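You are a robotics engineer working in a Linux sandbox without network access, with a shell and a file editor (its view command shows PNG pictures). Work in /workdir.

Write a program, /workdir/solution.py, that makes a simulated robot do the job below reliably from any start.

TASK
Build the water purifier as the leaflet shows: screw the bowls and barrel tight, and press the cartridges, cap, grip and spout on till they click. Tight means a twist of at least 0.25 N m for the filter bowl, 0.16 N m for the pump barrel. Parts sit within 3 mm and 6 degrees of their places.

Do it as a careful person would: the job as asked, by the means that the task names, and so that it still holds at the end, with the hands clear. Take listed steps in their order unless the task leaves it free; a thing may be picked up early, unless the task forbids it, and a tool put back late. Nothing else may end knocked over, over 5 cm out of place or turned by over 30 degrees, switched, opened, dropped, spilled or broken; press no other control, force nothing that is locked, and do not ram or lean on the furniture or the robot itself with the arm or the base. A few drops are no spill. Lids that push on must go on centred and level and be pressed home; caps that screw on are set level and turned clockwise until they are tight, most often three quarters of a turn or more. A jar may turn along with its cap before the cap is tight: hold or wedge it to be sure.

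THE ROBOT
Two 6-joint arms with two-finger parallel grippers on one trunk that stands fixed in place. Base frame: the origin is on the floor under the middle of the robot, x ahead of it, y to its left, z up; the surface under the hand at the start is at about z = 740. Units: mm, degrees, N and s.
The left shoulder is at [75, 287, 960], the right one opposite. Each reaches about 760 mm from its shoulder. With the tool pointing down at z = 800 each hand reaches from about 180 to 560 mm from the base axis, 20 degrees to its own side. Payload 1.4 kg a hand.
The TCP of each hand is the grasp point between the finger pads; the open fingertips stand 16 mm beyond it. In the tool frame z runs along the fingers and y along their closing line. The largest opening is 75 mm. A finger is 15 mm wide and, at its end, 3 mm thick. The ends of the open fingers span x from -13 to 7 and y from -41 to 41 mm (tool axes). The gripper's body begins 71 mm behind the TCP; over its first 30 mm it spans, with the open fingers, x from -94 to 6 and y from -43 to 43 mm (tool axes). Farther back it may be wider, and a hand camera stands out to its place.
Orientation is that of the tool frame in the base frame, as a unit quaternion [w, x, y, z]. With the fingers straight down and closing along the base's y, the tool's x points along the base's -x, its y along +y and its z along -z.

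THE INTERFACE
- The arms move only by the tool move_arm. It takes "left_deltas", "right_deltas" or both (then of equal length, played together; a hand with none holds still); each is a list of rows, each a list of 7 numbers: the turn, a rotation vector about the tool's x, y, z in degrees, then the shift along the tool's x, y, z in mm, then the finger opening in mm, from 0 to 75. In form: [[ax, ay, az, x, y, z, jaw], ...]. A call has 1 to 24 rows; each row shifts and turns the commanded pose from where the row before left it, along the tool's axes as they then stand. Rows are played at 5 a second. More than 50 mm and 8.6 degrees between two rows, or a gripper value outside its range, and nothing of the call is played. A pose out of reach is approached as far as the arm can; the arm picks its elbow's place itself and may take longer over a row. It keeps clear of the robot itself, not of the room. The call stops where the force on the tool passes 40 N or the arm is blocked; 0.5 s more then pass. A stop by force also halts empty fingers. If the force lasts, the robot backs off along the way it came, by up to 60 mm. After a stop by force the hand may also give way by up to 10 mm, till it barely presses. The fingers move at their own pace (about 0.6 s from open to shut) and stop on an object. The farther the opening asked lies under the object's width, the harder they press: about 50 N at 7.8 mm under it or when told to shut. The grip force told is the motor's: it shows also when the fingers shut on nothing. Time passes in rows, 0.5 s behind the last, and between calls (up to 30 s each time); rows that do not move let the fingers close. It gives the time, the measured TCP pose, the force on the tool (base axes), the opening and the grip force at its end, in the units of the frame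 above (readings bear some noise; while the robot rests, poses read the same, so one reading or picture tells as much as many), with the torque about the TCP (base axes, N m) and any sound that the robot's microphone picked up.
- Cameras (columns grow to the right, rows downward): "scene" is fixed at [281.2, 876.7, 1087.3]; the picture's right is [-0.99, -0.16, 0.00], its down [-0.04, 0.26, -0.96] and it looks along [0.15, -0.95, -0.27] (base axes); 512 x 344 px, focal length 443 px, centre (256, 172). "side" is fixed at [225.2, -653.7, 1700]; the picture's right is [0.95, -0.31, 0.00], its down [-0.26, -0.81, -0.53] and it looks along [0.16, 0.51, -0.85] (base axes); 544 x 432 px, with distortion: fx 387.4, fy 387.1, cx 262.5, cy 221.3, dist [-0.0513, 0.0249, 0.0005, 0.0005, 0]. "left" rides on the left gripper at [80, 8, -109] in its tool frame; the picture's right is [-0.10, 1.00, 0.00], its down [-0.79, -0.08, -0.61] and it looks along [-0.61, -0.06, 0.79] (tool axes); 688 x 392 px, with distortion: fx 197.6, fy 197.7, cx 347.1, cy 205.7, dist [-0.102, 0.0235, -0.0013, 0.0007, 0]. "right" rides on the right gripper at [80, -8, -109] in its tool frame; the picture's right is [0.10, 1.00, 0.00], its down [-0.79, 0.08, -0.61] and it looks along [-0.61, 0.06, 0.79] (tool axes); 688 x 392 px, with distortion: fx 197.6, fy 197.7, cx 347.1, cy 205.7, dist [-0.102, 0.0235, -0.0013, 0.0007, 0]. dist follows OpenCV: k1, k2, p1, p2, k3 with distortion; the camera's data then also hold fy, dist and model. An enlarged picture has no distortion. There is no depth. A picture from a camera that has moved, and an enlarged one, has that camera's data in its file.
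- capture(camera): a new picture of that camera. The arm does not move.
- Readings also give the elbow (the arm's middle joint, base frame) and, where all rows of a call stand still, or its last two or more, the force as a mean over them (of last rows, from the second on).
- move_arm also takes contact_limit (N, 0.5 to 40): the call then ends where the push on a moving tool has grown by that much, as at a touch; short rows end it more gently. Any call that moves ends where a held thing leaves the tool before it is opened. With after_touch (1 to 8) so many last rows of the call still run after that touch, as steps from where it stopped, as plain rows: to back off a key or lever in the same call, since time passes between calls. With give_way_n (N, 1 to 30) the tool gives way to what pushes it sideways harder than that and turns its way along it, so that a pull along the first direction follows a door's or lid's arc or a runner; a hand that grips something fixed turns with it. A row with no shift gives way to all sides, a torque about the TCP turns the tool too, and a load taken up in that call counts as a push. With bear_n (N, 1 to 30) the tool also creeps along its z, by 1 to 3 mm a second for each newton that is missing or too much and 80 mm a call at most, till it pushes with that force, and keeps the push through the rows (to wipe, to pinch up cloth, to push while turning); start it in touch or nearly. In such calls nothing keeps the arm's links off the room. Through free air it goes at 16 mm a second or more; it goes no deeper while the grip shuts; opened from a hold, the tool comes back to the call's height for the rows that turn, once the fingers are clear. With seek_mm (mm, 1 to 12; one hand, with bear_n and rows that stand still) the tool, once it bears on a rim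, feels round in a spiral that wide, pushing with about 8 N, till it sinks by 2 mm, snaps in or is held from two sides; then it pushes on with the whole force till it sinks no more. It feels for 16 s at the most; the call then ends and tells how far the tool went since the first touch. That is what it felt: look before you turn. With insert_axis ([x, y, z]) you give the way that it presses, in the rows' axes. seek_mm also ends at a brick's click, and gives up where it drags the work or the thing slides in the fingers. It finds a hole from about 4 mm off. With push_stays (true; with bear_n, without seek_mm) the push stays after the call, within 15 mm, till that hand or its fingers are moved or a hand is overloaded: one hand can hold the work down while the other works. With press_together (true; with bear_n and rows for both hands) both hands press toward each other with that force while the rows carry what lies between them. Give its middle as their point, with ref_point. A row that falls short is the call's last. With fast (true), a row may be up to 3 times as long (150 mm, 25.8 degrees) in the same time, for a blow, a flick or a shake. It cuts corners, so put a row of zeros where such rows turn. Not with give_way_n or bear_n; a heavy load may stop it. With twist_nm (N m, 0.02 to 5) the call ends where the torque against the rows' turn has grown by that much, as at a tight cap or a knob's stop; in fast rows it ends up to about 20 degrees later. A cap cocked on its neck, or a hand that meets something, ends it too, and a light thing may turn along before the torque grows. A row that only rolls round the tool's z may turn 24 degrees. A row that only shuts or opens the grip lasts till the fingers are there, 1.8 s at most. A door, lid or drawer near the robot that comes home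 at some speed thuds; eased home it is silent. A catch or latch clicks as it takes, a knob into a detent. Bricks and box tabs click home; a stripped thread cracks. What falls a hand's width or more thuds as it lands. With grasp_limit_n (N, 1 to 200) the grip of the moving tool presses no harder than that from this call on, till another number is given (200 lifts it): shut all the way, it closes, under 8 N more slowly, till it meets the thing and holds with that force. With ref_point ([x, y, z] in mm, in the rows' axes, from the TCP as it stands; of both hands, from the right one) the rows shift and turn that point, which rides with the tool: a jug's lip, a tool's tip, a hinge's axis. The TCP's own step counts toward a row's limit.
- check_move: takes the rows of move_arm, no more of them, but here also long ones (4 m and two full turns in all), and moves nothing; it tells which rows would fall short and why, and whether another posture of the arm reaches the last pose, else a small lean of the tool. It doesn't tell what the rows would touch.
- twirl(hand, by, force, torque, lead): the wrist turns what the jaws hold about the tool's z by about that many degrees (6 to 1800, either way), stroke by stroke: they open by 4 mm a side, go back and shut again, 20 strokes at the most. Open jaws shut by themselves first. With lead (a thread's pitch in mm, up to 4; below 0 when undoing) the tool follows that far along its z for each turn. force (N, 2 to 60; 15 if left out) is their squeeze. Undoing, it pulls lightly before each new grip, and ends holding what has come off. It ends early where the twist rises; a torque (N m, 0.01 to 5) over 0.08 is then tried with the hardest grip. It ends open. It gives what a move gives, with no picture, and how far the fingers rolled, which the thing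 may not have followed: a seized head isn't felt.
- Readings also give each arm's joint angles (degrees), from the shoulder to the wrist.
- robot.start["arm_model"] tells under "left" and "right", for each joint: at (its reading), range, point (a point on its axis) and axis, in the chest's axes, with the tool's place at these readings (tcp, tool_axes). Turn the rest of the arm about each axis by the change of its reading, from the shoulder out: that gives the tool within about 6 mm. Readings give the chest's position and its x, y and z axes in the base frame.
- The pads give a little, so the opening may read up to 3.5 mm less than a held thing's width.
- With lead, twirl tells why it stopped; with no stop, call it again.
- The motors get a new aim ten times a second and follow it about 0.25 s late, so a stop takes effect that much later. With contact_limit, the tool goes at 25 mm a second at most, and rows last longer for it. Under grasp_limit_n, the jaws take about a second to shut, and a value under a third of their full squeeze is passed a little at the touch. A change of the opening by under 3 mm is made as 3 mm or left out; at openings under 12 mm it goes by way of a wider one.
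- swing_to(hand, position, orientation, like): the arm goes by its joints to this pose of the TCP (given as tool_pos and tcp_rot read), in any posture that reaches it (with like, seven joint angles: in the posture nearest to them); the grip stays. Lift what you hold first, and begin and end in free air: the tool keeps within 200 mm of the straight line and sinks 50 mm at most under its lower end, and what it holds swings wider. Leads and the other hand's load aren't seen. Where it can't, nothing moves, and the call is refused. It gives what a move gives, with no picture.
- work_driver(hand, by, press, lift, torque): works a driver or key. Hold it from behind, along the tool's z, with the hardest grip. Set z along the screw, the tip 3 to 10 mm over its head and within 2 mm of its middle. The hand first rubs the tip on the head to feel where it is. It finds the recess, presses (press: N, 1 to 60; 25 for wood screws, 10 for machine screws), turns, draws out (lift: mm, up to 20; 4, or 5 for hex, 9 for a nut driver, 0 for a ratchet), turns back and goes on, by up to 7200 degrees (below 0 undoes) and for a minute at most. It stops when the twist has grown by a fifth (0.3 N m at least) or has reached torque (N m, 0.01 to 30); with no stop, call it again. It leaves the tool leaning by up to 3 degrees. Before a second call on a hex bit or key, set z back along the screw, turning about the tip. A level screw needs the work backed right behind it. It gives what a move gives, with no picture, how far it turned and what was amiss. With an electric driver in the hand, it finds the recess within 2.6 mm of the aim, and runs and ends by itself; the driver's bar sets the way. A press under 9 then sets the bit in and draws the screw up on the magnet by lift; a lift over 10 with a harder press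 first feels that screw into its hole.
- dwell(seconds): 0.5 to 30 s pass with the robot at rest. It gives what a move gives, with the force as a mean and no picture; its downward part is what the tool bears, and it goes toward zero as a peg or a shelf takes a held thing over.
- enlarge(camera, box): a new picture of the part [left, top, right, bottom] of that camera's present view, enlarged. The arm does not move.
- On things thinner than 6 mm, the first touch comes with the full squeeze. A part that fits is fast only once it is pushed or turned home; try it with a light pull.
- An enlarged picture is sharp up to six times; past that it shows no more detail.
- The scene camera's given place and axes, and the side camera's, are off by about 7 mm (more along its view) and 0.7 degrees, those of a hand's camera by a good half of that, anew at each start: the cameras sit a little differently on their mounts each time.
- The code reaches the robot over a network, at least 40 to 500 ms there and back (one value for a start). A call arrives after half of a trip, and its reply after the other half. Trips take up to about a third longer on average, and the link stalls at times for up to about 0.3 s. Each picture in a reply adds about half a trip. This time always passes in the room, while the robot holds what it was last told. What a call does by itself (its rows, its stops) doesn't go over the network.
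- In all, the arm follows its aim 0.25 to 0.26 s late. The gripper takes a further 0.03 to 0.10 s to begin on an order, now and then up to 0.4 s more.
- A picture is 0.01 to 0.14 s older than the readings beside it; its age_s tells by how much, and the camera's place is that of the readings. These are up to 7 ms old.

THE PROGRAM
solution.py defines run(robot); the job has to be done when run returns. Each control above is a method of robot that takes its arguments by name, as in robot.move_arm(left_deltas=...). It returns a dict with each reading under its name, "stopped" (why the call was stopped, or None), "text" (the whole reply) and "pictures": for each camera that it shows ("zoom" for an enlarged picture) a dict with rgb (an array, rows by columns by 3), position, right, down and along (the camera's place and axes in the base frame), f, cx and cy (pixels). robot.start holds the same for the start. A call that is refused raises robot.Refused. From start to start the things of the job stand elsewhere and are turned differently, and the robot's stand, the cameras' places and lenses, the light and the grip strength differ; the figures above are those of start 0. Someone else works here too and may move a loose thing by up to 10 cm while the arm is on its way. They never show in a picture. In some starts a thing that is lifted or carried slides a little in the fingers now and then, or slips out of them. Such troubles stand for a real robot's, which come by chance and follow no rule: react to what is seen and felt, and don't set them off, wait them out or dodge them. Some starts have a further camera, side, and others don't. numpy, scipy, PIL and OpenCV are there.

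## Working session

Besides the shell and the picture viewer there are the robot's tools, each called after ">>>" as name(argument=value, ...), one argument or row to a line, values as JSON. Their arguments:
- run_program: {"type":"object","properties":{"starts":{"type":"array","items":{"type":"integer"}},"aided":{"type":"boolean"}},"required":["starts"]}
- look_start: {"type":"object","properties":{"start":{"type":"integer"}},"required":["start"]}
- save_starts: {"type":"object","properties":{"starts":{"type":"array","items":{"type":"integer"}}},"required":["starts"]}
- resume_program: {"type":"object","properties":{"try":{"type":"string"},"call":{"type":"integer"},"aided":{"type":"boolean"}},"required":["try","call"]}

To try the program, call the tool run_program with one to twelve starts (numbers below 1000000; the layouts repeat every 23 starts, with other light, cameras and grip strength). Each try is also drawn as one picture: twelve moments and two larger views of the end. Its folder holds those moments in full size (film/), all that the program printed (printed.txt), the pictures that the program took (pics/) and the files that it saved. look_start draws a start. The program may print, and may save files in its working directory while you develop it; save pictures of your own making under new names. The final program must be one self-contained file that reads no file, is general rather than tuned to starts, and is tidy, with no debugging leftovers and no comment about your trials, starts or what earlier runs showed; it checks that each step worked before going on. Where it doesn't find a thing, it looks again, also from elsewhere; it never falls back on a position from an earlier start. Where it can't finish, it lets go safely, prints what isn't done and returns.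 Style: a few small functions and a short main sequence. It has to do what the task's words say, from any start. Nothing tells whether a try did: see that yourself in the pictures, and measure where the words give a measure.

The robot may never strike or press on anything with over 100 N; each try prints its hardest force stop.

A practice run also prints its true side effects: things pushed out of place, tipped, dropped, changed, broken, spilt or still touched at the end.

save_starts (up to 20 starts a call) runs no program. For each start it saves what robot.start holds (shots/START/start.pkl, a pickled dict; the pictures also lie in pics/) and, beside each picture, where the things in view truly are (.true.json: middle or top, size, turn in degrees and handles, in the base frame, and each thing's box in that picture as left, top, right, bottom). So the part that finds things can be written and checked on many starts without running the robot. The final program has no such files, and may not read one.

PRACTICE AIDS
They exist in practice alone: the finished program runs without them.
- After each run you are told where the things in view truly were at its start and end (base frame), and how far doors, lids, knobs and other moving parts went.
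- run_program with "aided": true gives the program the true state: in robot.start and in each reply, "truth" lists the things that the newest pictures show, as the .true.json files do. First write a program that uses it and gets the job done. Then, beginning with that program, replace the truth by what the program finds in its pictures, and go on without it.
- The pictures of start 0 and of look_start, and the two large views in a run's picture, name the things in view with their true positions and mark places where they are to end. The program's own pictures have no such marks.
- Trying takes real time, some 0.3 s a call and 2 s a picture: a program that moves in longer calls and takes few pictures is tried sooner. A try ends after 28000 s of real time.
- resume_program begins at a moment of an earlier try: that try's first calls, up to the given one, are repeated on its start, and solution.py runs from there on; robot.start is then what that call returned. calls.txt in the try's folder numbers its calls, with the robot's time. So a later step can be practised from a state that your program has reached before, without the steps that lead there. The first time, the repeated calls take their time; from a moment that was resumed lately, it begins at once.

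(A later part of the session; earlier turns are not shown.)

```bash
cd /workdir; cat src/a_head.py src/b_shapes.py src/c_parts.py
```

```text
"""Builds the water purifier with two soft arms and their hand cameras.

All poses are 4x4 matrices in mm, in the frame of the purifier's base: the origin lies on the table under
its middle, y points to its pump end and z up. A part's own z runs from its lower end to its upper end.
"""
import collections
import contextlib
import copy
import itertools

import cv2
import numpy as np
from numpy.linalg import inv, norm
from scipy.optimize import least_squares
from scipy.spatial.transform import Rotation


class Failed(Exception):
    """A step did not work."""


class Stuck(Failed):
    """A held part can be taken neither to its seat nor to rest."""


# ---------------------------------------------------------------- geometry

X, Y, Z = np.eye(3)


def unit(v):
    return v / (norm(v, axis=-1, keepdims=True) + 1e-12)


def rot(axis, degrees):
    """Turn(s) about the axis x, y or z."""
    a = np.radians(degrees)
    T = np.tile(np.eye(4), np.shape(a) + (1, 1))
    i, j = {'x': (1, 2), 'y': (2, 0), 'z': (0, 1)}[axis]
    T[..., i, i] = T[..., j, j] = np.cos(a)
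    T[..., j, i], T[..., i, j] = np.sin(a), -np.sin(a)
    return T


def shift(x=0, y=0, z=0):
    p = np.stack(np.broadcast_arrays(x, y, z), -1)
    T = np.tile(np.eye(4), p.shape[:-1] + (1, 1))
    T[..., :3, 3] = p
    return T


def frame(rotation, position):
    T = shift(*position)
    T[:3, :3] = rotation.as_matrix()
    return T


def apply(T, points):
    return np.asarray(points, float) @ np.swapaxes(T[..., :3, :3], -1, -2) + (T[:3, 3] if T.ndim == 2 else T[..., None, :3, 3])


def twist(w, centre=np.zeros(3)):
    """The motion that turns by the rotation vector w[:3] about the centre and shifts by w[3:]."""
    R = Rotation.from_rotvec(w[:3], degrees=True)
    return frame(R, centre - R.apply(centre) + w[3:])


def untwist(T, centre=np.zeros(3)):
    return np.r_[Rotation.from_matrix(T[:3, :3]).as_rotvec(degrees=True), apply(T, centre) - centre]


def angle(a, b):
    return np.degrees(np.arccos(np.clip((unit(a) * unit(b)).sum(-1), -1, 1)))


def azimuth(v):
    return np.degrees(np.arctan2(v[..., 1], v[..., 0]))


def wrap(degrees):
    return (degrees + 180) % 360 - 180


# ---------------------------------------------------------------- shapes

# A material: the change of colour that is met on leaving its outline (zero: any change), and its brightness.
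ANY = (0, 0, 0)
PAINT, BLUE, RED = ((1.5, 0, -1.1), 2), ((.8, 0, -.8), 3), ((-.8, .8, 0), 3)
BRASS, WHITE, BLACK = ((-.6, -.3, .8), 5), ((-.33, -.33, -.33), 8), ((.33, .33, .33), 1)
GREY, STEEL, WOOD = (ANY, 4), (ANY, 7), (ANY, 4)


def circle(n):
    a = np.arange(n) * 2 * np.pi / n
    return np.c_[np.cos(a), np.sin(a), 0 * a]


def between(a, b, spacing):
    n = max(int(norm(np.subtract(b, a)) / spacing), 1)
    return a + (np.arange(n)[:, None] + .5) / n * np.subtract(b, a)


def edge_rows(points, along, outward, change):
    """Edge samples: each row holds a point, the edge's direction, its outer side and the change of colour."""
    return np.hstack(np.broadcast_arrays(points, along, outward, change))


def hull(planes):
    """A convex solid: its planes (outward normal, offset), filled up to a common number."""
    planes = np.array(planes, float)
    return np.resize(planes / norm(planes[:, :3], axis=1, keepdims=True), (14, 4))


class Cylinder:
    def __init__(self, radius, z0, z1, material, place=np.eye(4), ends=(1, 1), bores=(0, 0)):
        """ends: 0 where the rim doesn't show, 1 for a free end, or the material that goes on beyond it."""
        self.radius, self.z, self.material, self.place, self.ends, self.bores = radius, (z0, z1), material, place, ends, bores
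        self.solid = hull(np.r_[np.c_[circle(12), [-.97 * radius] * 12], [[*Z, -z1], [*-Z, z0]]]) @ inv(place)
        self.skin = self.points(8)

    def points(self, spacing):
        ring = circle(4 * int(1.5 * self.radius / spacing + 1)) * self.radius
        levels = np.linspace(*self.z, int(np.ptp(self.z) / spacing) + 2)
        return apply(self.place, np.vstack([ring + z * Z for z in levels] + [ring[::2] / 2 + z * Z for z in self.z]))

    def edges(self, eye):
        eye, r, (change, brightness) = apply(inv(self.place), eye), self.radius, self.material
        half = np.degrees(np.arccos(min(r / norm(eye[:2]), 1)))
        rows = [edge_rows(between(r * side + self.z[0] * Z, r * side + self.z[1] * Z, 4), Z, side, change)
                for side in rot('z', azimuth(eye) + np.array([-half, half]))[:, :3, 0]]
        for z, out, end, bore in zip(self.z, (-Z, Z), self.ends, self.bores):
            side = circle(int(10 + 1.4 * r))
            rim, along = r * side + z * Z, np.cross(Z, side)
            side_seen, face_seen = ((eye - rim) * side).sum(1) > 0, (eye - rim) @ out > 0
            if end == 1:
                rows.append(edge_rows(rim, along, side + out, change)[side_seen != face_seen])
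                rows.append(edge_rows(rim, along, side - out, ANY)[side_seen & face_seen])
            elif end:
                rows.append(edge_rows(rim, along, out, np.sign(end[1] - brightness) * np.ones(3) / 3)[side_seen])
            if bore:
                rows.append(edge_rows(bore * side + z * Z, along, -side, ANY)[face_seen][::1 + (bore < r / 2)])
        return moved_edges(self.place, np.vstack(rows))


class Box:
    def __init__(self, low, high, material, bevel=0.):
        self.low, self.high, self.material, self.bevel = np.array(low, float), np.array(high, float), material, bevel
        self.solid = hull(np.r_[np.c_[np.eye(3), .6 * bevel - self.high], np.c_[-np.eye(3), self.low + .6 * bevel]])
        self.skin = self.points(16)

    def points(self, spacing):
        axes = [np.linspace(a, b, int((b - a) / spacing) + 2) for a, b in zip(self.low, self.high)]
        grid = np.stack(np.meshgrid(*axes), -1).reshape(-1, 3)
        return grid[((grid == self.high) | (grid == self.low) & (Z == 0)).any(1)]

    def edges(self, eye):
        middle, half, rows = (self.low + self.high) / 2, (self.high - self.low) / 2 - self.bevel, []
        for n, m, along in [(s * n, t * m, np.cross(n, m)) for n, m in ((X, Y), (X, Z), (Y, Z)) for s in (-1, 1) for t in (-1, 1)]:
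            corner = middle + (n + m) * half
            a, b = (eye - corner) @ n, (eye - corner) @ m
            if a * b < 0:
                out = unit(abs(b) * n + abs(a) * m)
                points = between(corner - along * half, corner + along * half, 6) + self.bevel * out
                rows.append(edge_rows(points, along, out, self.material[0]))
        return np.vstack(rows)


class Fingertips:
    """The outline of the open fingers as the hand's camera sees it, in the tool frame."""
    middle = np.zeros(3)
    lines = [((6.5, 40.2, 14.5), (6.5, 44.4, -9), Y), ((6.5, 45.9, -14), (6.5, 50.9, -26), Y), ((5.5, 37.5, 16), (-2, 37.5, 16), Z),
             ((-7.3, 37.5, 14), (-24.6, 37.5, -8), Z - X), ((6.2, 37.8, 16), (6.2, 39.7, 16), Z)]

    def edges(self, pose, eye):
        return moved_edges(pose, np.vstack([edge_rows(between(a * m, b * m, 1 if a[2] != b[2] else .4), unit(b * m - a * m), out * m, PAINT[0])
                                            for a, b, out in self.lines for m in (X + Y + Z, X - Y + Z)]))


def moved_edges(T, rows):
    R = T[:3, :3].T
    return np.c_[rows[:, :3] @ R + T[:3, 3], rows[:, 3:6] @ R, rows[:, 6:9] @ R, rows[:, 9:]]


def hidden(points, eye, solids):
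    """Which points the solids hide from the eye."""
    a = solids[..., :3] @ points.T + solids[..., 3:] + .4
    b = solids[..., :3] @ eye[:, None] + solids[..., 3:] + .4
    crossing = a / (a - b + 1e-12)
    enters = np.where(a > 0, np.where(b < 0, crossing, 9), 0).max(1)
    leaves = np.where((a <= 0) & (b > 0), crossing, 1).min(1)
    return (enters < leaves).any(0)


class Shape:
    """A rigid thing made of cylinders and boxes."""

    def __init__(self, *pieces):
        self.pieces = pieces
        self.solids = np.array([p.solid for p in pieces])
        self.skin = np.vstack([p.skin for p in pieces])
        self.middle = (self.skin.min(0) + self.skin.max(0)) / 2

    def edges(self, pose, eye):
        """The edges that the thing shows to the eye at that pose."""
        eye = apply(inv(pose), eye)
        rows = np.vstack([p.edges(eye) for p in self.pieces])
        return moved_edges(pose, rows[~hidden(rows[:, :3], eye, self.solids)])


def tube(radius, path, material):
    """Cylinders along a path of (x, z) points."""
    return [Cylinder(radius, 0, np.hypot(c - a, d - b), material, shift(a, 0, b) @ rot('y', np.degrees(np.arctan2(c - a, d - b))),
                     (0, int((c, d) == path[-1]))) for (a, b), (c, d) in zip(path, path[1:])]


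def cartridge(material):
    return Shape(Cylinder(16.5, 0, 14, GREY, ends=(1, material), bores=(6.5, 0)), Cylinder(16.1, 14, 74, material, ends=(0, 0)),
                 Cylinder(16.5, 74, 80, material, ends=(0, 1)))


PUMP, SEDIMENT, CARBON, OUT = (shift(0, y, 25.8) for y in (105, 25, -60, -125))
BASE = Shape(
    Box((-36.4, -144.6, .9), (36.4, 144.6, 25.8), PAINT, bevel=2), Box((-11, 145, 0), (11, 166.5, 4.4), BLUE),
    Box((-11, -166.5, 0), (11, -145, 4.4), BLUE), Cylinder(11.9, 0, 18, BRASS, OUT, bores=(0, 6.4)),
    Cylinder(10.8, 0, 10, BRASS, PUMP, (1, 0)), Cylinder(9.5, 10, 14.2, BRASS, PUMP, (0, 1)),
    *[piece for boss in (SEDIMENT, CARBON) for piece in (
        Cylinder(20.5, 0, 12, WHITE, boss, (0, 0)), Cylinder(19.1, 12, 18.2, WHITE, boss, (0, 1)), Cylinder(5, 18, 28.4, WHITE, boss, (0, 1)))])
SEAL = Shape(Cylinder(26.5, 0, 4, RED, bores=(21.1, 21.1)))
BOWL = Shape(Cylinder(27, 0, 104, BLUE, bores=(22.5, 0)), Cylinder(17, 104, 108, BLUE, ends=(0, 0)))
BARREL = Shape(Cylinder(16, 0, 58.5, STEEL, ends=(1, 0), bores=(12.6, 0)), Cylinder(16.3, 58.5, 82, GREY, ends=(STEEL, STEEL)),
               Cylinder(16, 82, 100, STEEL, ends=(0, 1), bores=(0, 13)))
PISTON = Shape(Cylinder(11, 0, 12, RED), Cylinder(3.9, 12, 125, STEEL, ends=(0, 1)))
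CAP = Shape(Cylinder(21, 0, 15, BLACK, bores=(16.5, 4.5)))
GRIP = Shape(Cylinder(12, 0, 17, RED, ends=(1, 0)), Cylinder(21, 17, 27, RED), Cylinder(13, 27, 31, RED, ends=(0, 0)))
SPOUT = Shape(Cylinder(5.8, 0, 20, BRASS, ends=(1, 0)), Cylinder(10, 20, 40, BRASS),
              *tube(4.3, [(0, 40), (0, 68), (2.3, 76.5), (8.5, 82.7), (17, 85), (32.5, 85), (40.6, 81.6), (44, 73.5), (44, 65)], STEEL))
HOLDERS = Shape(Box((-24.5, -24.5, 0), (24.5, 24.5, 25), WOOD), Box((55, -90, 0), (95, -50, 20), WOOD))
RACK = Shape(Box((-23, -74, 0), (23, 74, 4), WOOD), Box((-17, -74, 0), (-11, 74, 10), WOOD), Box((11, -74, 0), (17, 74, 10), WOOD))


def hand_solids(gap):
    """The hand in the tool frame: fingers, body, wrist and camera."""
    fingers = [hull([(0, -s, 0, gap / 2), (0, s, .3, -gap / 2 - 7.5), (1, 0, 0, -7), (0, 0, 1, -16), (0, 0, -1, -60),
                     (-54, 0, 57, -1180), (-1, 0, 0, -101), (0, s, 0, -gap / 2 - 26)]) for s in (-1, 1)]
    return np.r_[fingers, HAND.solids]


def finger_points(gap):
    outline = [(7, 0, -48), (7, 0, 16), (-3, 0, 16), (-60, 0, -38), (-101, 0, -48), (-40, 0, -48), (-10, 0, 0)]
    points = np.vstack([outline] + [between(a, b, 8) for a, b in zip(outline, outline[1:])])
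    thickness = np.interp(points[:, 2:], [-50, -10, 16], [26, 7, 2.7])
    return np.vstack([points + side * Y * (gap / 2 + share * thickness) for side in (-1, 1) for share in (0, 1)])


HAND = Shape(Box((-101, -43, -85), (6, 43, -48), GREY), Cylinder(32, -200, -85, GREY, shift(x=-44)),
             Box((-15, -14, -132), (75, 14, -114), GREY), Cylinder(14.5, -21, 21, GREY, shift(87.3, 0, -118.5) @ rot('x', 90)))
HAND_POINTS = np.vstack([piece.points(spacing) for piece, spacing in zip(HAND.pieces, (18, 20, 18, 9))])


# ---------------------------------------------------------------- the parts

TILTS, SPINS = np.r_[-145:50:10, -140, -40, 50, 54, 58, 65:130:10, 130:146:5], np.arange(0, 360, 9)


def lying(height, slope=0, spin=0):
    return shift(z=height) @ rot('y', 90 + slope) @ rot('z', spin)


def within(points, solids, margin=0):
    """Whether any of the points (of each set) is inside one of the solids."""
    depths = points @ solids[..., :3].reshape(-1, 3).T + solids[..., 3].ravel()
    return (depths.reshape(*points.shape[:-1], *solids.shape[:2]).max(-1) < margin).any((-1, -2))


Hold = collections.namedtuple('Hold', 'spot width depth aside squeeze fits', defaults=(0, 200, True))
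Hold.__doc__ = """Where to grip a part: height or place, width, depth between the fingers, way off its axis, force, and whether for fitting."""


class Part:
    """A loose part, where it is (pose) and where it belongs (seat).

    rests: how it may rest on the table.
    mark: a stretch of its length, and by how much that is lighter or rougher than the same stretch at its other end.
    fill: the share of its outline that has its colour. 
    mouths: the heights over its seat at which it has to pass an edge, and how well it has to be lined up there.
    """

    def __init__(self, name, shape, colour, seat, mouths, rests, holds, mark=None, fill=1., keyed=False, torque=0):
        self.name, self.shape, self.colour, self.seat, self.mouths, self.torque = name, shape, colour, seat, mouths, torque
        self.mark, self.fill, self.keyed, self.entry, self.holds = mark, fill, keyed, mouths[0][0], [Hold(*hold) for hold in holds]
        self.pose, self.last_seen, self.placed, self.fast, self.fitted = None, None, False, False, False
        self.rests = [shift(*-apply(rest, shape.middle)[:2]) @ rest for rest in rests]
        self.spots = np.array([hold.spot if np.ndim(hold.spot) else shift(z=hold.spot) for hold in self.holds])
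        self.widths, self.depths, aside = np.transpose([hold[1:4] for hold in self.holds])
        self.grasps = (self.spots[:, None, None] @ rot('z', SPINS) @ rot('y', 180 - TILTS[:, None])
                       @ shift(2.8 - .3 * self.depths, aside, -self.depths)[:, None, None])
        self.clear = np.array([[~within(apply(inv(row), shape.skin), hand_solids(width + 4)) for row in rows]
                               for rows, width in zip(self.grasps, self.widths)])

    @property
    def middle(self):
        return apply(self.pose, self.shape.middle)

    def lose(self):
        self.pose, self.last_seen, self.placed = None, self.middle, False


def purifier_parts():
    """The parts in the order of the leaflet."""
    upright, bosses = np.eye(4), (SEDIMENT, CARBON)
    return [
        *(Part('seal', SEAL, 'red', boss @ shift(z=22), [(4, .7)], [shift(z=10), upright],
               [Hold(2, 5.4, depth, aside, 20) for depth in (13, 16) for aside in (-23.8, 23.8)] + [Hold(2, 53, 14.5, squeeze=5, fits=False)],
               fill=.35) for boss in bosses),
        *(Part(f'{name} cartridge', cartridge(material), 'grey', boss @ shift(z=18.2), [(10, .8)], [lying(16.5), upright],
               [(66, 32.5, 6), (68, 32.5, 12), (40, 32.5, 8), (12, 32.5, 12)], (5, 13, cue, contrast))
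          for name, material, boss, cue, contrast in (('sediment', WHITE, SEDIMENT, 'rough', -.42), ('carbon', BLACK, CARBON, 'light', .4))),
        *(Part('bowl', BOWL, 'blue', boss @ shift(z=4), [(94, 2.5), (14, 1.2)], [lying(27), upright],
               [(88, 54, 2), (90, 54, 12), (55, 54, 7), (14, 54, 12)], (76, 98, 'rough', .25), torque=.25) for boss in bosses),
        Part('barrel', BARREL, 'grey', PUMP, [(14, 1.2)], [lying(16.2), upright],
             [(85, 32.5, 6), (88, 32.5, 12), (50, 32.5, 8), (12, 32.5, 12)], (62, 78, 'light', -.17), torque=.16),
        Part('piston', PISTON, 'red', PUMP @ shift(z=14.2), [(86, 1)], [shift(z=4), lying(11, 3.4)], [(112, 7.8, 6)], fill=.12),
        Part('cap', CAP, 'grey', PUMP @ shift(z=91.5), [(37.5, .5), (8.5, .8)], [upright], [(10, 42, 12)]),
        Part('grip', GRIP, 'red', PUMP @ shift(z=127), [(12, .5)], [upright], [(22, 42, 6), (24, 42, 12)]),
        Part('spout', SPOUT, 'brass', OUT @ rot('z', -90), [(18, .6)], [lying(10, 0, -83), lying(10, 0, 83)],
             [(29, 20, 9), (29, 20, 12), (74, 8.6, 4), (55, 8.6, 10), (shift(24, 0, 85) @ rot('y', 90), 8.6, 11)], fill=.4, keyed=True)]
```

```bash
cd /workdir; cat src/c_view.py src/d_arm.py src/e_calib.py
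```

```text
# ---------------------------------------------------------------- pictures

class View:
    """A picture without distortion, the pose of its camera and the solids that stand in its way."""

    def __init__(self, picture, pose, screens):
        self.rgb, self.pose, self.screens = picture['rgb'], pose, screens
        self.f, self.centre = picture['f'], np.array([picture['cx'], picture['cy']]) - .5
        self.image = cv2.GaussianBlur(np.sqrt(self.rgb.astype(np.float32) + 4), (0, 0), .7)

    def behind(self, solids):
        """The same view with further solids in its way."""
        view = copy.copy(self)
        view.screens = np.r_[self.screens, solids @ self.pose]
        return view

    def local(self, points):
        return (points - self.pose[:3, 3]) @ self.pose[:3, :3]

    def project(self, points):
        p = self.local(points)
        return self.centre + self.f * p[..., :2] / np.maximum(p[..., 2:], 1)

    def covers(self, pixels):
        return ((pixels > 3) & (pixels < np.array(self.rgb.shape[1::-1]) - 4)).all(-1)

    def sees(self, points):
        return self.covers(self.project(points)) & ~hidden(self.local(points), np.zeros(3), self.screens)

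    def normals(self, edges):
        """Where the edges lie in the picture, and their outward directions there."""
        pixels = self.project(edges[:, :3])
        normal = unit(self.project(edges[:, :3] + .1 * edges[:, 3:6]) - pixels) @ [[0, 1], [-1, 0]]
        outward = self.project(edges[:, :3] + .1 * edges[:, 6:9]) - pixels
        return pixels, normal * np.where((outward * normal).sum(1) < 0, -1, 1)[:, None]


def sample(image, pixels):
    p = pixels.astype(np.float32).reshape(len(pixels), -1, 2)
    values = cv2.remap(image, p[..., 0], p[..., 1], cv2.INTER_LINEAR, borderMode=cv2.BORDER_REPLICATE)
    return values.reshape(pixels.shape[:-1] + image.shape[2:])


def contrast(steps, change):
    """How strong the colour steps are, and how strong in the way that is expected."""
    grey = steps.mean(-1, keepdims=True)
    strength = np.sqrt(grey[..., 0] ** 2 + 4 * ((steps - grey) ** 2).mean(-1))
    return strength, np.where(change.any(-1), np.maximum((steps * change).sum(-1), 0), .7 * strength)


def nearest_edges(view, edges, reach):
    """For each edge sample: the way (px) to the picture's edge, the trust in it and the direction."""
    pixels, normal = view.normals(edges)
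    k = np.arange(-int(2 * reach) - 3, int(2 * reach) + 4)
    across = pixels[:, None] + k[:, None] * normal[:, None]
    along = 1.5 * normal[:, None] @ [[0, 1], [-1, 0]]
    colours = sum(sample(view.image, across + s * along) for s in (-1, 0, 1)) / 3
    strength, fitting = contrast(colours[:, 2:] - colours[:, :-2], edges[:, None, 9:])
    before, here, after, fitting, k = strength[:, :-2], strength[:, 1:-1], strength[:, 2:], fitting[:, 1:-1], k[2:-2]
    merit = np.where((here >= before) & (here > after), fitting / (fitting + .6), 0) * np.exp(-.5 * (k / reach) ** 2)
    best = np.arange(len(edges)), merit.argmax(1)
    way = k[best[1]] + np.clip((before - after) / (2 * (before - 2 * here + after) - 1e-6), -.5, .5)[best]
    return way, (merit[best] > 0) * fitting[best] ** 2 / (fitting[best] ** 2 + .09), normal


def fit(shape, pose, views, spread, reach=6, colours=True):
    """Moves the pose till the shape's edges lie on those of the pictures. Gives it and the share of edges met.

    spread: how far it may be expected to turn (degrees) and shift (mm), about and along the world's axes.
    colours: whether the edges have to show the changes of colour that they do against the table.
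    """
    prior, start, met = np.diag(1 / np.square(spread, dtype=float)), pose, 0
    for reach in np.repeat(np.geomspace(reach, 1.3, 5), 2):
        centre, rows = apply(pose, shape.middle), []
        for view in views:
            edges = shape.edges(pose, view.pose[:3, 3])
            edges = edges[view.sees(edges[:, :3])]
            edges[:, 9:] *= colours
            if len(edges):
                way, trust, normal = nearest_edges(view, edges, reach)
                p = view.local(edges[:, :3])
                pull = view.f / p[:, 2:] * np.c_[normal, -(normal * p[:, :2]).sum(1) / p[:, 2]] @ view.pose[:3, :3].T
                rows.append(np.c_[np.radians(np.cross(edges[:, :3] - centre, pull)), pull, way, trust])
        if sum(map(len, rows)) < 12:
            return start, 0
        rows, step = np.vstack(rows), np.zeros(6)
        J, way, trust = rows[:, :6], rows[:, 6], rows[:, 7]
        back = prior @ untwist(start @ inv(pose), centre)
        for _ in range(4):
            weight = trust / (1 + (2 * (way - J @ step) / reach) ** 2) ** 2 / reach
            step = np.linalg.solve(J.T * weight @ J + prior, J.T * weight @ way + back)
        pose, met = twist(step, centre) @ pose, np.mean(trust * (abs(way - J @ step) < 1.3))
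    return pose, met


def search(shape, poses, view, span, count=3):
    """Slides each of the poses over the table by up to span mm; gives those that meet the most edges."""
    pixel = norm(apply(poses[0], shape.middle) - view.pose[:3, 3]) / view.f
    step = max(span / 30, 2 * pixel, 2.5)
    blur = cv2.GaussianBlur(view.image, (0, 0), .5 * step / pixel)
    slopes = [cv2.Sobel(blur, cv2.CV_32F, i, 1 - i) * (step / pixel / 5) for i in (1, 0)]
    offsets = np.stack(np.meshgrid(*[np.arange(-span, span + 1, step)] * 2, [0]), -1).reshape(-1, 3)
    found = []
    for pose in poses:
        edges = shape.edges(pose, view.pose[:3, 3])
        edges = edges[::len(edges) // 70 + 1]
        normal = view.normals(edges)[1].astype(np.float32)[:, None, :, None]
        pixels = view.project(edges[:, None, :3] + offsets)
        gx, gy = (sample(s, pixels) for s in slopes)
        fitting = contrast(gx * normal[:, :, 0] + gy * normal[:, :, 1], edges[:, None, 9:].astype(np.float32))[1]
        askew = contrast(gx * normal[:, :, 1] - gy * normal[:, :, 0], np.zeros(3))[0]
        fitting = np.maximum(fitting - askew, 0) * view.covers(pixels)
        merit = (fitting / (fitting + .4)).mean(0)
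        found.append((merit.max(), shift(*offsets[merit.argmax()]) @ pose))
    return [pose for _, pose in sorted(found, key=lambda f: -f[0])[:count]]


# ---------------------------------------------------------------- arms

LOW, HIGH = np.array([-100, -80, 32, -84, -84, -114]), np.array([100, 112, 165, 84, 84, 114])
FOREARM, CRANK = np.hypot(60, 245), np.degrees(np.arctan2(60, 245))
SHOULDER = np.eye(6)[1]
FRICTION = np.array([.28, .6, .22, .22, .42, .35])
STIFFNESS = np.array([80, 80, 80, 10, 10, 10])
FLEX = .05
TABLE = 740
OPEN = 75


def links(side, q):
    """The poses of elbow, wrist and tool in the robot's frame for the joint angles q."""
    q = np.moveaxis(q, -1, 0)
    elbow = shift(60, 300 * side, 960) @ rot('z', q[0]) @ shift(20) @ rot('y', q[1]) @ shift(z=264) @ rot('y', q[2])
    wrist = elbow @ shift(-60, 0, 245) @ rot('y', q[3]) @ shift(z=74)
    return elbow, wrist, wrist @ rot('x', q[4]) @ rot('z', q[5]) @ shift(44, 0, 166.3)


def forward(side, q):
    return links(side, q)[2]


def inverse(side, T):
    """The joint angles for the tool's pose in the robot's frame; NaN where it is out of reach."""
    wrist = (T @ [-44, 0, -166.3, 1])[..., :3] - [60, 300 * side, 960]
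    M = rot('z', -azimuth(wrist)) @ T
    pitch = np.radians((np.degrees(np.arctan2(M[..., 0, 2], M[..., 2, 2])) + 40) % 360 - 40)
    r, z = np.hypot(wrist[..., 0], wrist[..., 1]) - 20 - 74 * np.sin(pitch), wrist[..., 2] - 74 * np.cos(pitch)
    with np.errstate(invalid='ignore'):
        bend = np.arccos((r * r + z * z - 264 ** 2 - FOREARM ** 2) / (2 * 264 * FOREARM))
    lift = np.arctan2(r, z) - np.arctan2(FOREARM * np.sin(bend), 264 + FOREARM * np.cos(bend))
    q = [np.radians(azimuth(wrist)), lift, bend, pitch - lift - bend,
         np.arcsin(np.clip(-M[..., 1, 2], -1, 1)), np.arctan2(M[..., 1, 0], M[..., 1, 1])]
    return np.degrees(np.stack(q, -1)) + [0, 0, CRANK, -CRANK, 0, 0]


def camera_pose(picture):
    return frame(Rotation.from_matrix(np.transpose([picture[k] for k in ('right', 'down', 'along')])), picture['position'])


def straight(a, b):
    """Poses along the straight way from a to b."""
    w = untwist(b @ inv(a), a[:3, 3])
    n = int(max(norm(w[:3]) / 4, norm(w[3:]) / 8)) + 1
    return np.array([twist(w * k / n, a[:3, 3]) @ a for k in range(1, n + 1)])


class Arm:
    """One arm: turns its readings into true poses and drives it against the friction of its joints.

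    fix: the correction of its pose by the last close look. shunned: poses at which a step has failed.
    hold: the held part's pose in the tool frame. anchor: the same as it was gripped or has last slid to.
    """

    def __init__(self, robot, name):
        self.robot, self.name, self.side = robot, name, 1 if name == 'left' else -1
        self.offset, self.sag, self.stand = np.zeros(6), np.zeros(3), np.array([-530., 0, -TABLE])
        self.fix, self.jaw, self.shunned = np.eye(4), OPEN, []
        self.part = self.grasp = self.hold = self.anchor = None
        self.read(robot.start)
        self.aim, self.lead, self.lens = self.q, np.zeros(6), robot.start['pictures'][name]
        self.mount = self.told_mount = inv(forward(self.side, self.q)) @ camera_pose(self.lens)

    def read(self, reply):
        w, x, y, z = reply[self.name + '_tcp_rot']
        self.q = inverse(self.side, frame(Rotation.from_quat([x, y, z, w]), reply[self.name + '_tool_pos']))
        self.gap, self.force = reply[self.name + '_finger_gap'], np.array(reply[self.name + '_contact_force'])
        self.torque = np.array(reply[self.name + '_ft_torque'])

    def error(self, q):
        """By how much the joints truly stand beyond their readings."""
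        levers = np.sin(np.radians(np.cumsum(q[..., 1:4], -1))) * [1, 1, .8]
        error = np.zeros_like(q) + self.offset
        error[..., 1:4] += self.sag * np.cumsum(levers[..., ::-1], -1)[..., ::-1]
        return error

    def pose_at(self, q):
        return self.fix @ shift(*self.stand) @ forward(self.side, q + self.error(q))

    @property
    def pose(self):
        return self.pose_at(self.q)

    @property
    def droop(self):
        """How far the tool hangs below its aim."""
        return (self.pose_at(self.aim - self.lead) - self.pose)[2, 3]

    @property
    def slid(self):
        """Whether the held part has slid so far that it had better be gripped anew."""
        return norm((inv(self.hold) - self.grasp.tool)[:3, 3]) > 10

    @property
    def shoulder(self):
        return self.stand + [60, 300 * self.side, 960]

    def joints(self, T):
        """The readings at which the tool truly has that pose."""
        q = inverse(self.side, inv(self.fix @ shift(*self.stand)) @ T)
        return q - self.error(q - self.offset)

    def room(self, T):
        """Degrees left to the nearest joint limit at that pose; below zero where it is out of reach."""
        q = self.joints(T)
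        return np.nan_to_num(np.minimum(q - LOW, HIGH - q).min(-1), nan=-99)

    def send(self, aims, **options):
        """Plays rows that take the arm's aim through these joint angles."""
        poses = forward(self.side, np.vstack([self.aim, *aims]))
        rows = [[*map(float, untwist(inv(a) @ b)), float(self.jaw)] for a, b in zip(poses, poses[1:])]
        try:
            reply = self.robot.move_arm(**{self.name + '_deltas': rows}, **options)
        except self.robot.Refused as refusal:
            raise Failed(f'a move was refused: {refusal}')
        self.read(reply)
        self.aim = self.q if reply['stopped'] else aims[-1]
        heard = reply['text'].partition('heard:')[2].partition('\n')[0]
        if self.part and self.part.placed and ('snap' in heard or 'click' in heard):
            self.part.fast = True
        if self.part and self.gap < 2:
            raise Failed(f'the {self.part.name} slipped out of the fingers')
        return reply

    def follow(self, path, pace=30, free=True, **options):
        """Goes along a path of joint readings at about pace mm a row; a free arm also makes up for its droop."""
        path = np.vstack([self.q, *path])
        if np.isnan(path).any():
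            raise Failed(f'the {self.name} arm cannot reach there')
        poses = forward(self.side, path)
        turns = Rotation.from_matrix((inv(poses[:-1]) @ poses[1:])[:, :3, :3]).magnitude()
        lengths = np.r_[0, np.cumsum(np.maximum(norm(np.diff(poses[:, :3, 3], axis=0), axis=1), 320 * turns))]
        n = int(lengths[-1] / pace) + 2
        marks = lengths[-1] * np.clip((np.arange(n + 1) - .5) / (n - 1), 0, 1)
        steps = np.transpose([np.interp(marks, lengths, column) for column in path.T])
        aims, bias = [], (self.aim - self.q - self.lead) * free
        for before, q in zip(steps, steps[1:]):
            self.lead = np.clip(self.lead + 8 * (q - before), -FRICTION, FRICTION)
            aims.append(q + self.lead + bias)
        for k in range(0, len(aims), 24):
            reply = self.send(aims[k:k + 24], **options)
            if reply['stopped']:
                break
        return reply

    def move(self, T, pace=20, **options):
        """Takes the tool straight to a pose."""
        return self.follow(self.joints(straight(self.pose, T)), pace, **options)

    def land(self, T, point):
        """Comes down to a pose with all joints sliding, the one way in which the arm stops twice at about the same place."""
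        turns = 3 * unit(np.array(list(itertools.product((-1, -.4, .4, 1), repeat=3))))
        q = self.joints(np.array([[twist(share * np.r_[turn, 15 * Z], point) @ T for share in (1, .5, 0)] for turn in turns]))
        slides = (q[:, 0] - q[:, 2]) / FRICTION
        merit = abs(slides[:, :5]).min(1) + 9 * (slides[:, 0] > 0) + 3 * (slides[:, :5] * self.lead[:5] < 0).sum(1) / 5
        return checked(self, self.follow(q[np.nan_to_num(merit).argmax()], 5))

    def strain(self, q, point, force, torque=np.zeros(3)):
        """How far the aim must lie beyond q for the tool to push and twist so at that point (N, N m)."""
        motions = np.array([untwist(T, point) for T in self.pose_at(q + .01 * np.eye(6)) @ inv(self.pose_at(q))]) * 100
        return np.degrees((motions[:, :3] @ torque + np.degrees(motions[:, 3:]) @ force / 1000) / STIFFNESS)

    def lean(self, aim, **options):
        if np.isnan(aim).any():
            raise Failed(f'the {self.name} arm cannot reach there')
        return self.send(np.linspace(self.aim, aim, 3 + int(abs(aim - self.aim).sum() / 5))[1:], **options)

    def push(self, T, point, most, rise=2.5):
        """Takes the tool straight down to T, against up to so many N, and eases off; a click ends it, too."""
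        bias, force = self.aim - self.q, 0
        left = untwist(self.pose @ inv(T), point)[5]
        for _ in range(60):
            q = self.joints(shift(z=left - 3) @ T)
            strain = self.strain(q, point, -force * Z)
            reply = self.lean(q + bias + (1 + FLEX) * strain)
            here = self.q - FLEX * strain * (not reply['stopped'])
            before, left = left, untwist(self.pose_at(here) @ inv(T), point)[5]
            note('push', F=force, left=left, at=untwist(self.pose_at(here) @ inv(T), point)[:5], read=self.force)
            if self.part and self.part.fast or reply['stopped'] or left < 0 or force == most and before - left < .7:
                break
            force = np.clip(force + rise * np.clip(1 - (before - left) / 2.5, -2, 1), 0, most)
        self.lean(here + bias)

    def grip(self, jaw, **options):
        self.jaw = jaw
        return self.send([self.aim], **options)

    def look(self, points=None):
        """An enlarged picture that holds these points, or all that lies before the fingers."""
        height, width = self.lens['rgb'].shape[:2]
        centre, box = np.array([self.lens['cx'], self.lens['cy']]), np.array([width / 4, 0, width * 3 / 4, height / 2])
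        if points is not None:
            p = apply(inv(self.pose @ self.mount), points)
            p = np.clip(p[:, :2] / np.maximum(p[:, 2:], 1), -1.3, 1.3)
            r2 = (p ** 2).sum(1, keepdims=True)
            pixels = centre + self.lens['f'] * p * (1 + self.lens['dist'][0] * r2 + self.lens['dist'][1] * r2 ** 2)
            half = np.maximum(np.ptp(pixels, axis=0) / 2 + 5, np.array([width, height]) / 12)
            middle = np.clip((pixels.min(0) + pixels.max(0)) / 2, half, [width, height] - half)
            box = np.clip(np.r_[middle - half, middle + half], 0, [width, height] * 2)
        picture = self.robot.enlarge(camera=self.name, box=[int(b) for b in box])['pictures']['zoom']
        self.q = inverse(self.side, camera_pose(picture) @ inv(self.told_mount))
        return View(picture, self.pose @ self.mount, hand_solids(self.gap)[:3] @ self.mount)


# ---------------------------------------------------------------- calibration

def viewpoints(arm, target, near, far, roll=0):
    """Postures, high over the table, from which the hand's camera sees the target; the steepest looks come first."""
    rng = np.random.default_rng(0)
    way, roll = unit(rng.normal([.5, 0, -1], .6, (2000, 3))), rng.uniform(-roll, roll, 2000)
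    eyes = target - way * rng.uniform(near, far, (2000, 1))
    radial = azimuth(eyes - arm.shoulder)
    upright = wrap(azimuth(way) - radial) * -way[:, 2]
    poses = (shift(*eyes.T) @ rot('z', azimuth(way)) @ rot('y', angle(way, Z)) @ rot('z', roll + upright)
             @ rot('y', 15) @ shift(-80, 0, 109))[np.argsort(way[:, 2])]
    return arm.joints(poses[(arm.room(poses) > 4) & (poses[:, 2, 3] > 215) & (poses[:, 0, 3] - arm.stand[0] > 270)])


def parking(arm):
    return np.array([30 * arm.side, 0, 85, 80, 0, 0])


def swing(arm, q):
    """Goes by the joints to q."""
    arm.fix = np.eye(4)
    reply = arm.follow(np.linspace(arm.q, q, 30)[1:], 36)
    if reply['stopped']:
        raise Failed(f'the {arm.name} arm was stopped: {reply["stopped"]}')


def find_base(view, span):
    """Where the base seems to be for a camera whose pose is known only roughly, and the share of its edges met."""
    guesses = [shift(z=z) @ rot('x', tilt) @ rot('z', yaw) for z in (-22, 0, 22) for tilt in (-4, 0, 4) for yaw in (-7, -3.5, 0, 3.5, 7)]
    found = [search(BASE, [rot('y', lean) @ guess for lean in (-4, 0, 4)], view, 20, 1)[0] for guess in search(BASE, guesses, view, span, 4)]
    return max((fit(BASE, pose, [view], [4, 4, 4, 30, 30, 20], 8) for pose in found), key=lambda f: f[1])


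def measure_mount(arm):
    """Learns where the camera sits on the hand from a picture of the fingertips."""
    view = arm.look(apply(arm.pose, [(0, y, z) for y in (-55, 55) for z in (-25, 30)]))
    view.pose, view.screens = np.eye(4), view.screens[:0]
    guesses = search(Fingertips(), shift(z=np.arange(-12, 13, 4)) @ inv(arm.told_mount), view, 14)
    hand, met = max((fit(Fingertips(), guess, [view], [.3, .3, .3, 5, 5, 5], 8) for guess in guesses), key=lambda f: f[1])
    if met > .55:
        arm.mount = inv(hand)
    return met > .55


def tune(arm, sights, mount):
    """Fits the arm's joint errors, stand and camera mount to sights of the base: (readings, true camera pose)."""
    stand = np.r_[arm.stand[:2], -TABLE]
    q, cameras = (np.array(column) for column in zip(*sights))

    def misfit(x):
        arm.offset, arm.stand, arm.mount, arm.sag = x[:6], stand + x[6:9], twist(x[9:15], 10 * Z) @ mount, x[15:]
        errors = [untwist(e) / [.2, .3, .15, .6, .6, .6] for e in arm.pose_at(q) @ arm.mount @ inv(cameras)]
        return np.r_[np.ravel(errors), x / np.repeat([2.5, 60, 1, .3, .4, .15, .4], [6, 2, 1, 3, 3, 2, 1])]

    start = least_squares(misfit, np.zeros(18)).x
    misfit(least_squares(misfit, start, loss='soft_l1').x)


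def varied(arm, q, count):
    """A short tour through so many of the postures, as unlike each other as can be."""
    chosen = [arm.q]
    for _ in range(count):
        chosen.append(q[np.min([norm(q - c, axis=1) for c in chosen], 0).argmax()])
    tour = [chosen.pop(0)]
    while chosen:
        tour.append(chosen.pop(int(np.argmin([abs(c - tour[-1]).max() for c in chosen]))))
    return tour[1:]


def calibrate(arm):
    """Finds the base, then learns the arm's errors from pictures of it."""
    first = arm.stand
    for aside, distance in ((0, 500), (150, 480), (-150, 480), (0, 400)):
        arm.stand = first + [0, aside, 0]
        swing(arm, viewpoints(arm, np.zeros(3), distance - 20, distance + 20)[0])
        if measure_mount(arm):
            view = arm.look()
            base, met = find_base(view, 200)
            if met > .6:
                break
    else:
        raise Failed('the base is not to be seen')
    arm.stand = arm.stand - base[:3, 3] * [1, 1, 0]
    mount, shots, sights = arm.mount, [(arm.q, view)], [(arm.q, inv(base) @ view.pose)]
    tune(arm, sights, mount)
    for q in varied(arm, viewpoints(arm, 26 * Z, 290, 420, 90), 8):
        swing(arm, q)
        view = arm.look(BASE.skin * 1.15)
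        base, met = find_base(view, 45) if len(sights) < 5 else fit(BASE, np.eye(4), [view], [1, 1, 1, 5, 5, 5], 12)
        shots.append((arm.q, view))
        if met > .6:
            sights.append((arm.q, inv(base) @ view.pose))
            tune(arm, sights, mount)
    for _ in range(2):
        sights = []
        for q, view in shots:
            view.pose = arm.pose_at(q) @ arm.mount
            base, met = fit(BASE, np.eye(4), [view], [.5, .5, .5, 3, 3, 3], 5)
            if met > .55:
                sights.append((q, inv(base) @ view.pose))
        if len(sights) < 6:
            raise Failed(f'the {arm.name} arm could not be calibrated')
        tune(arm, sights, mount)
    swing(arm, parking(arm))
```

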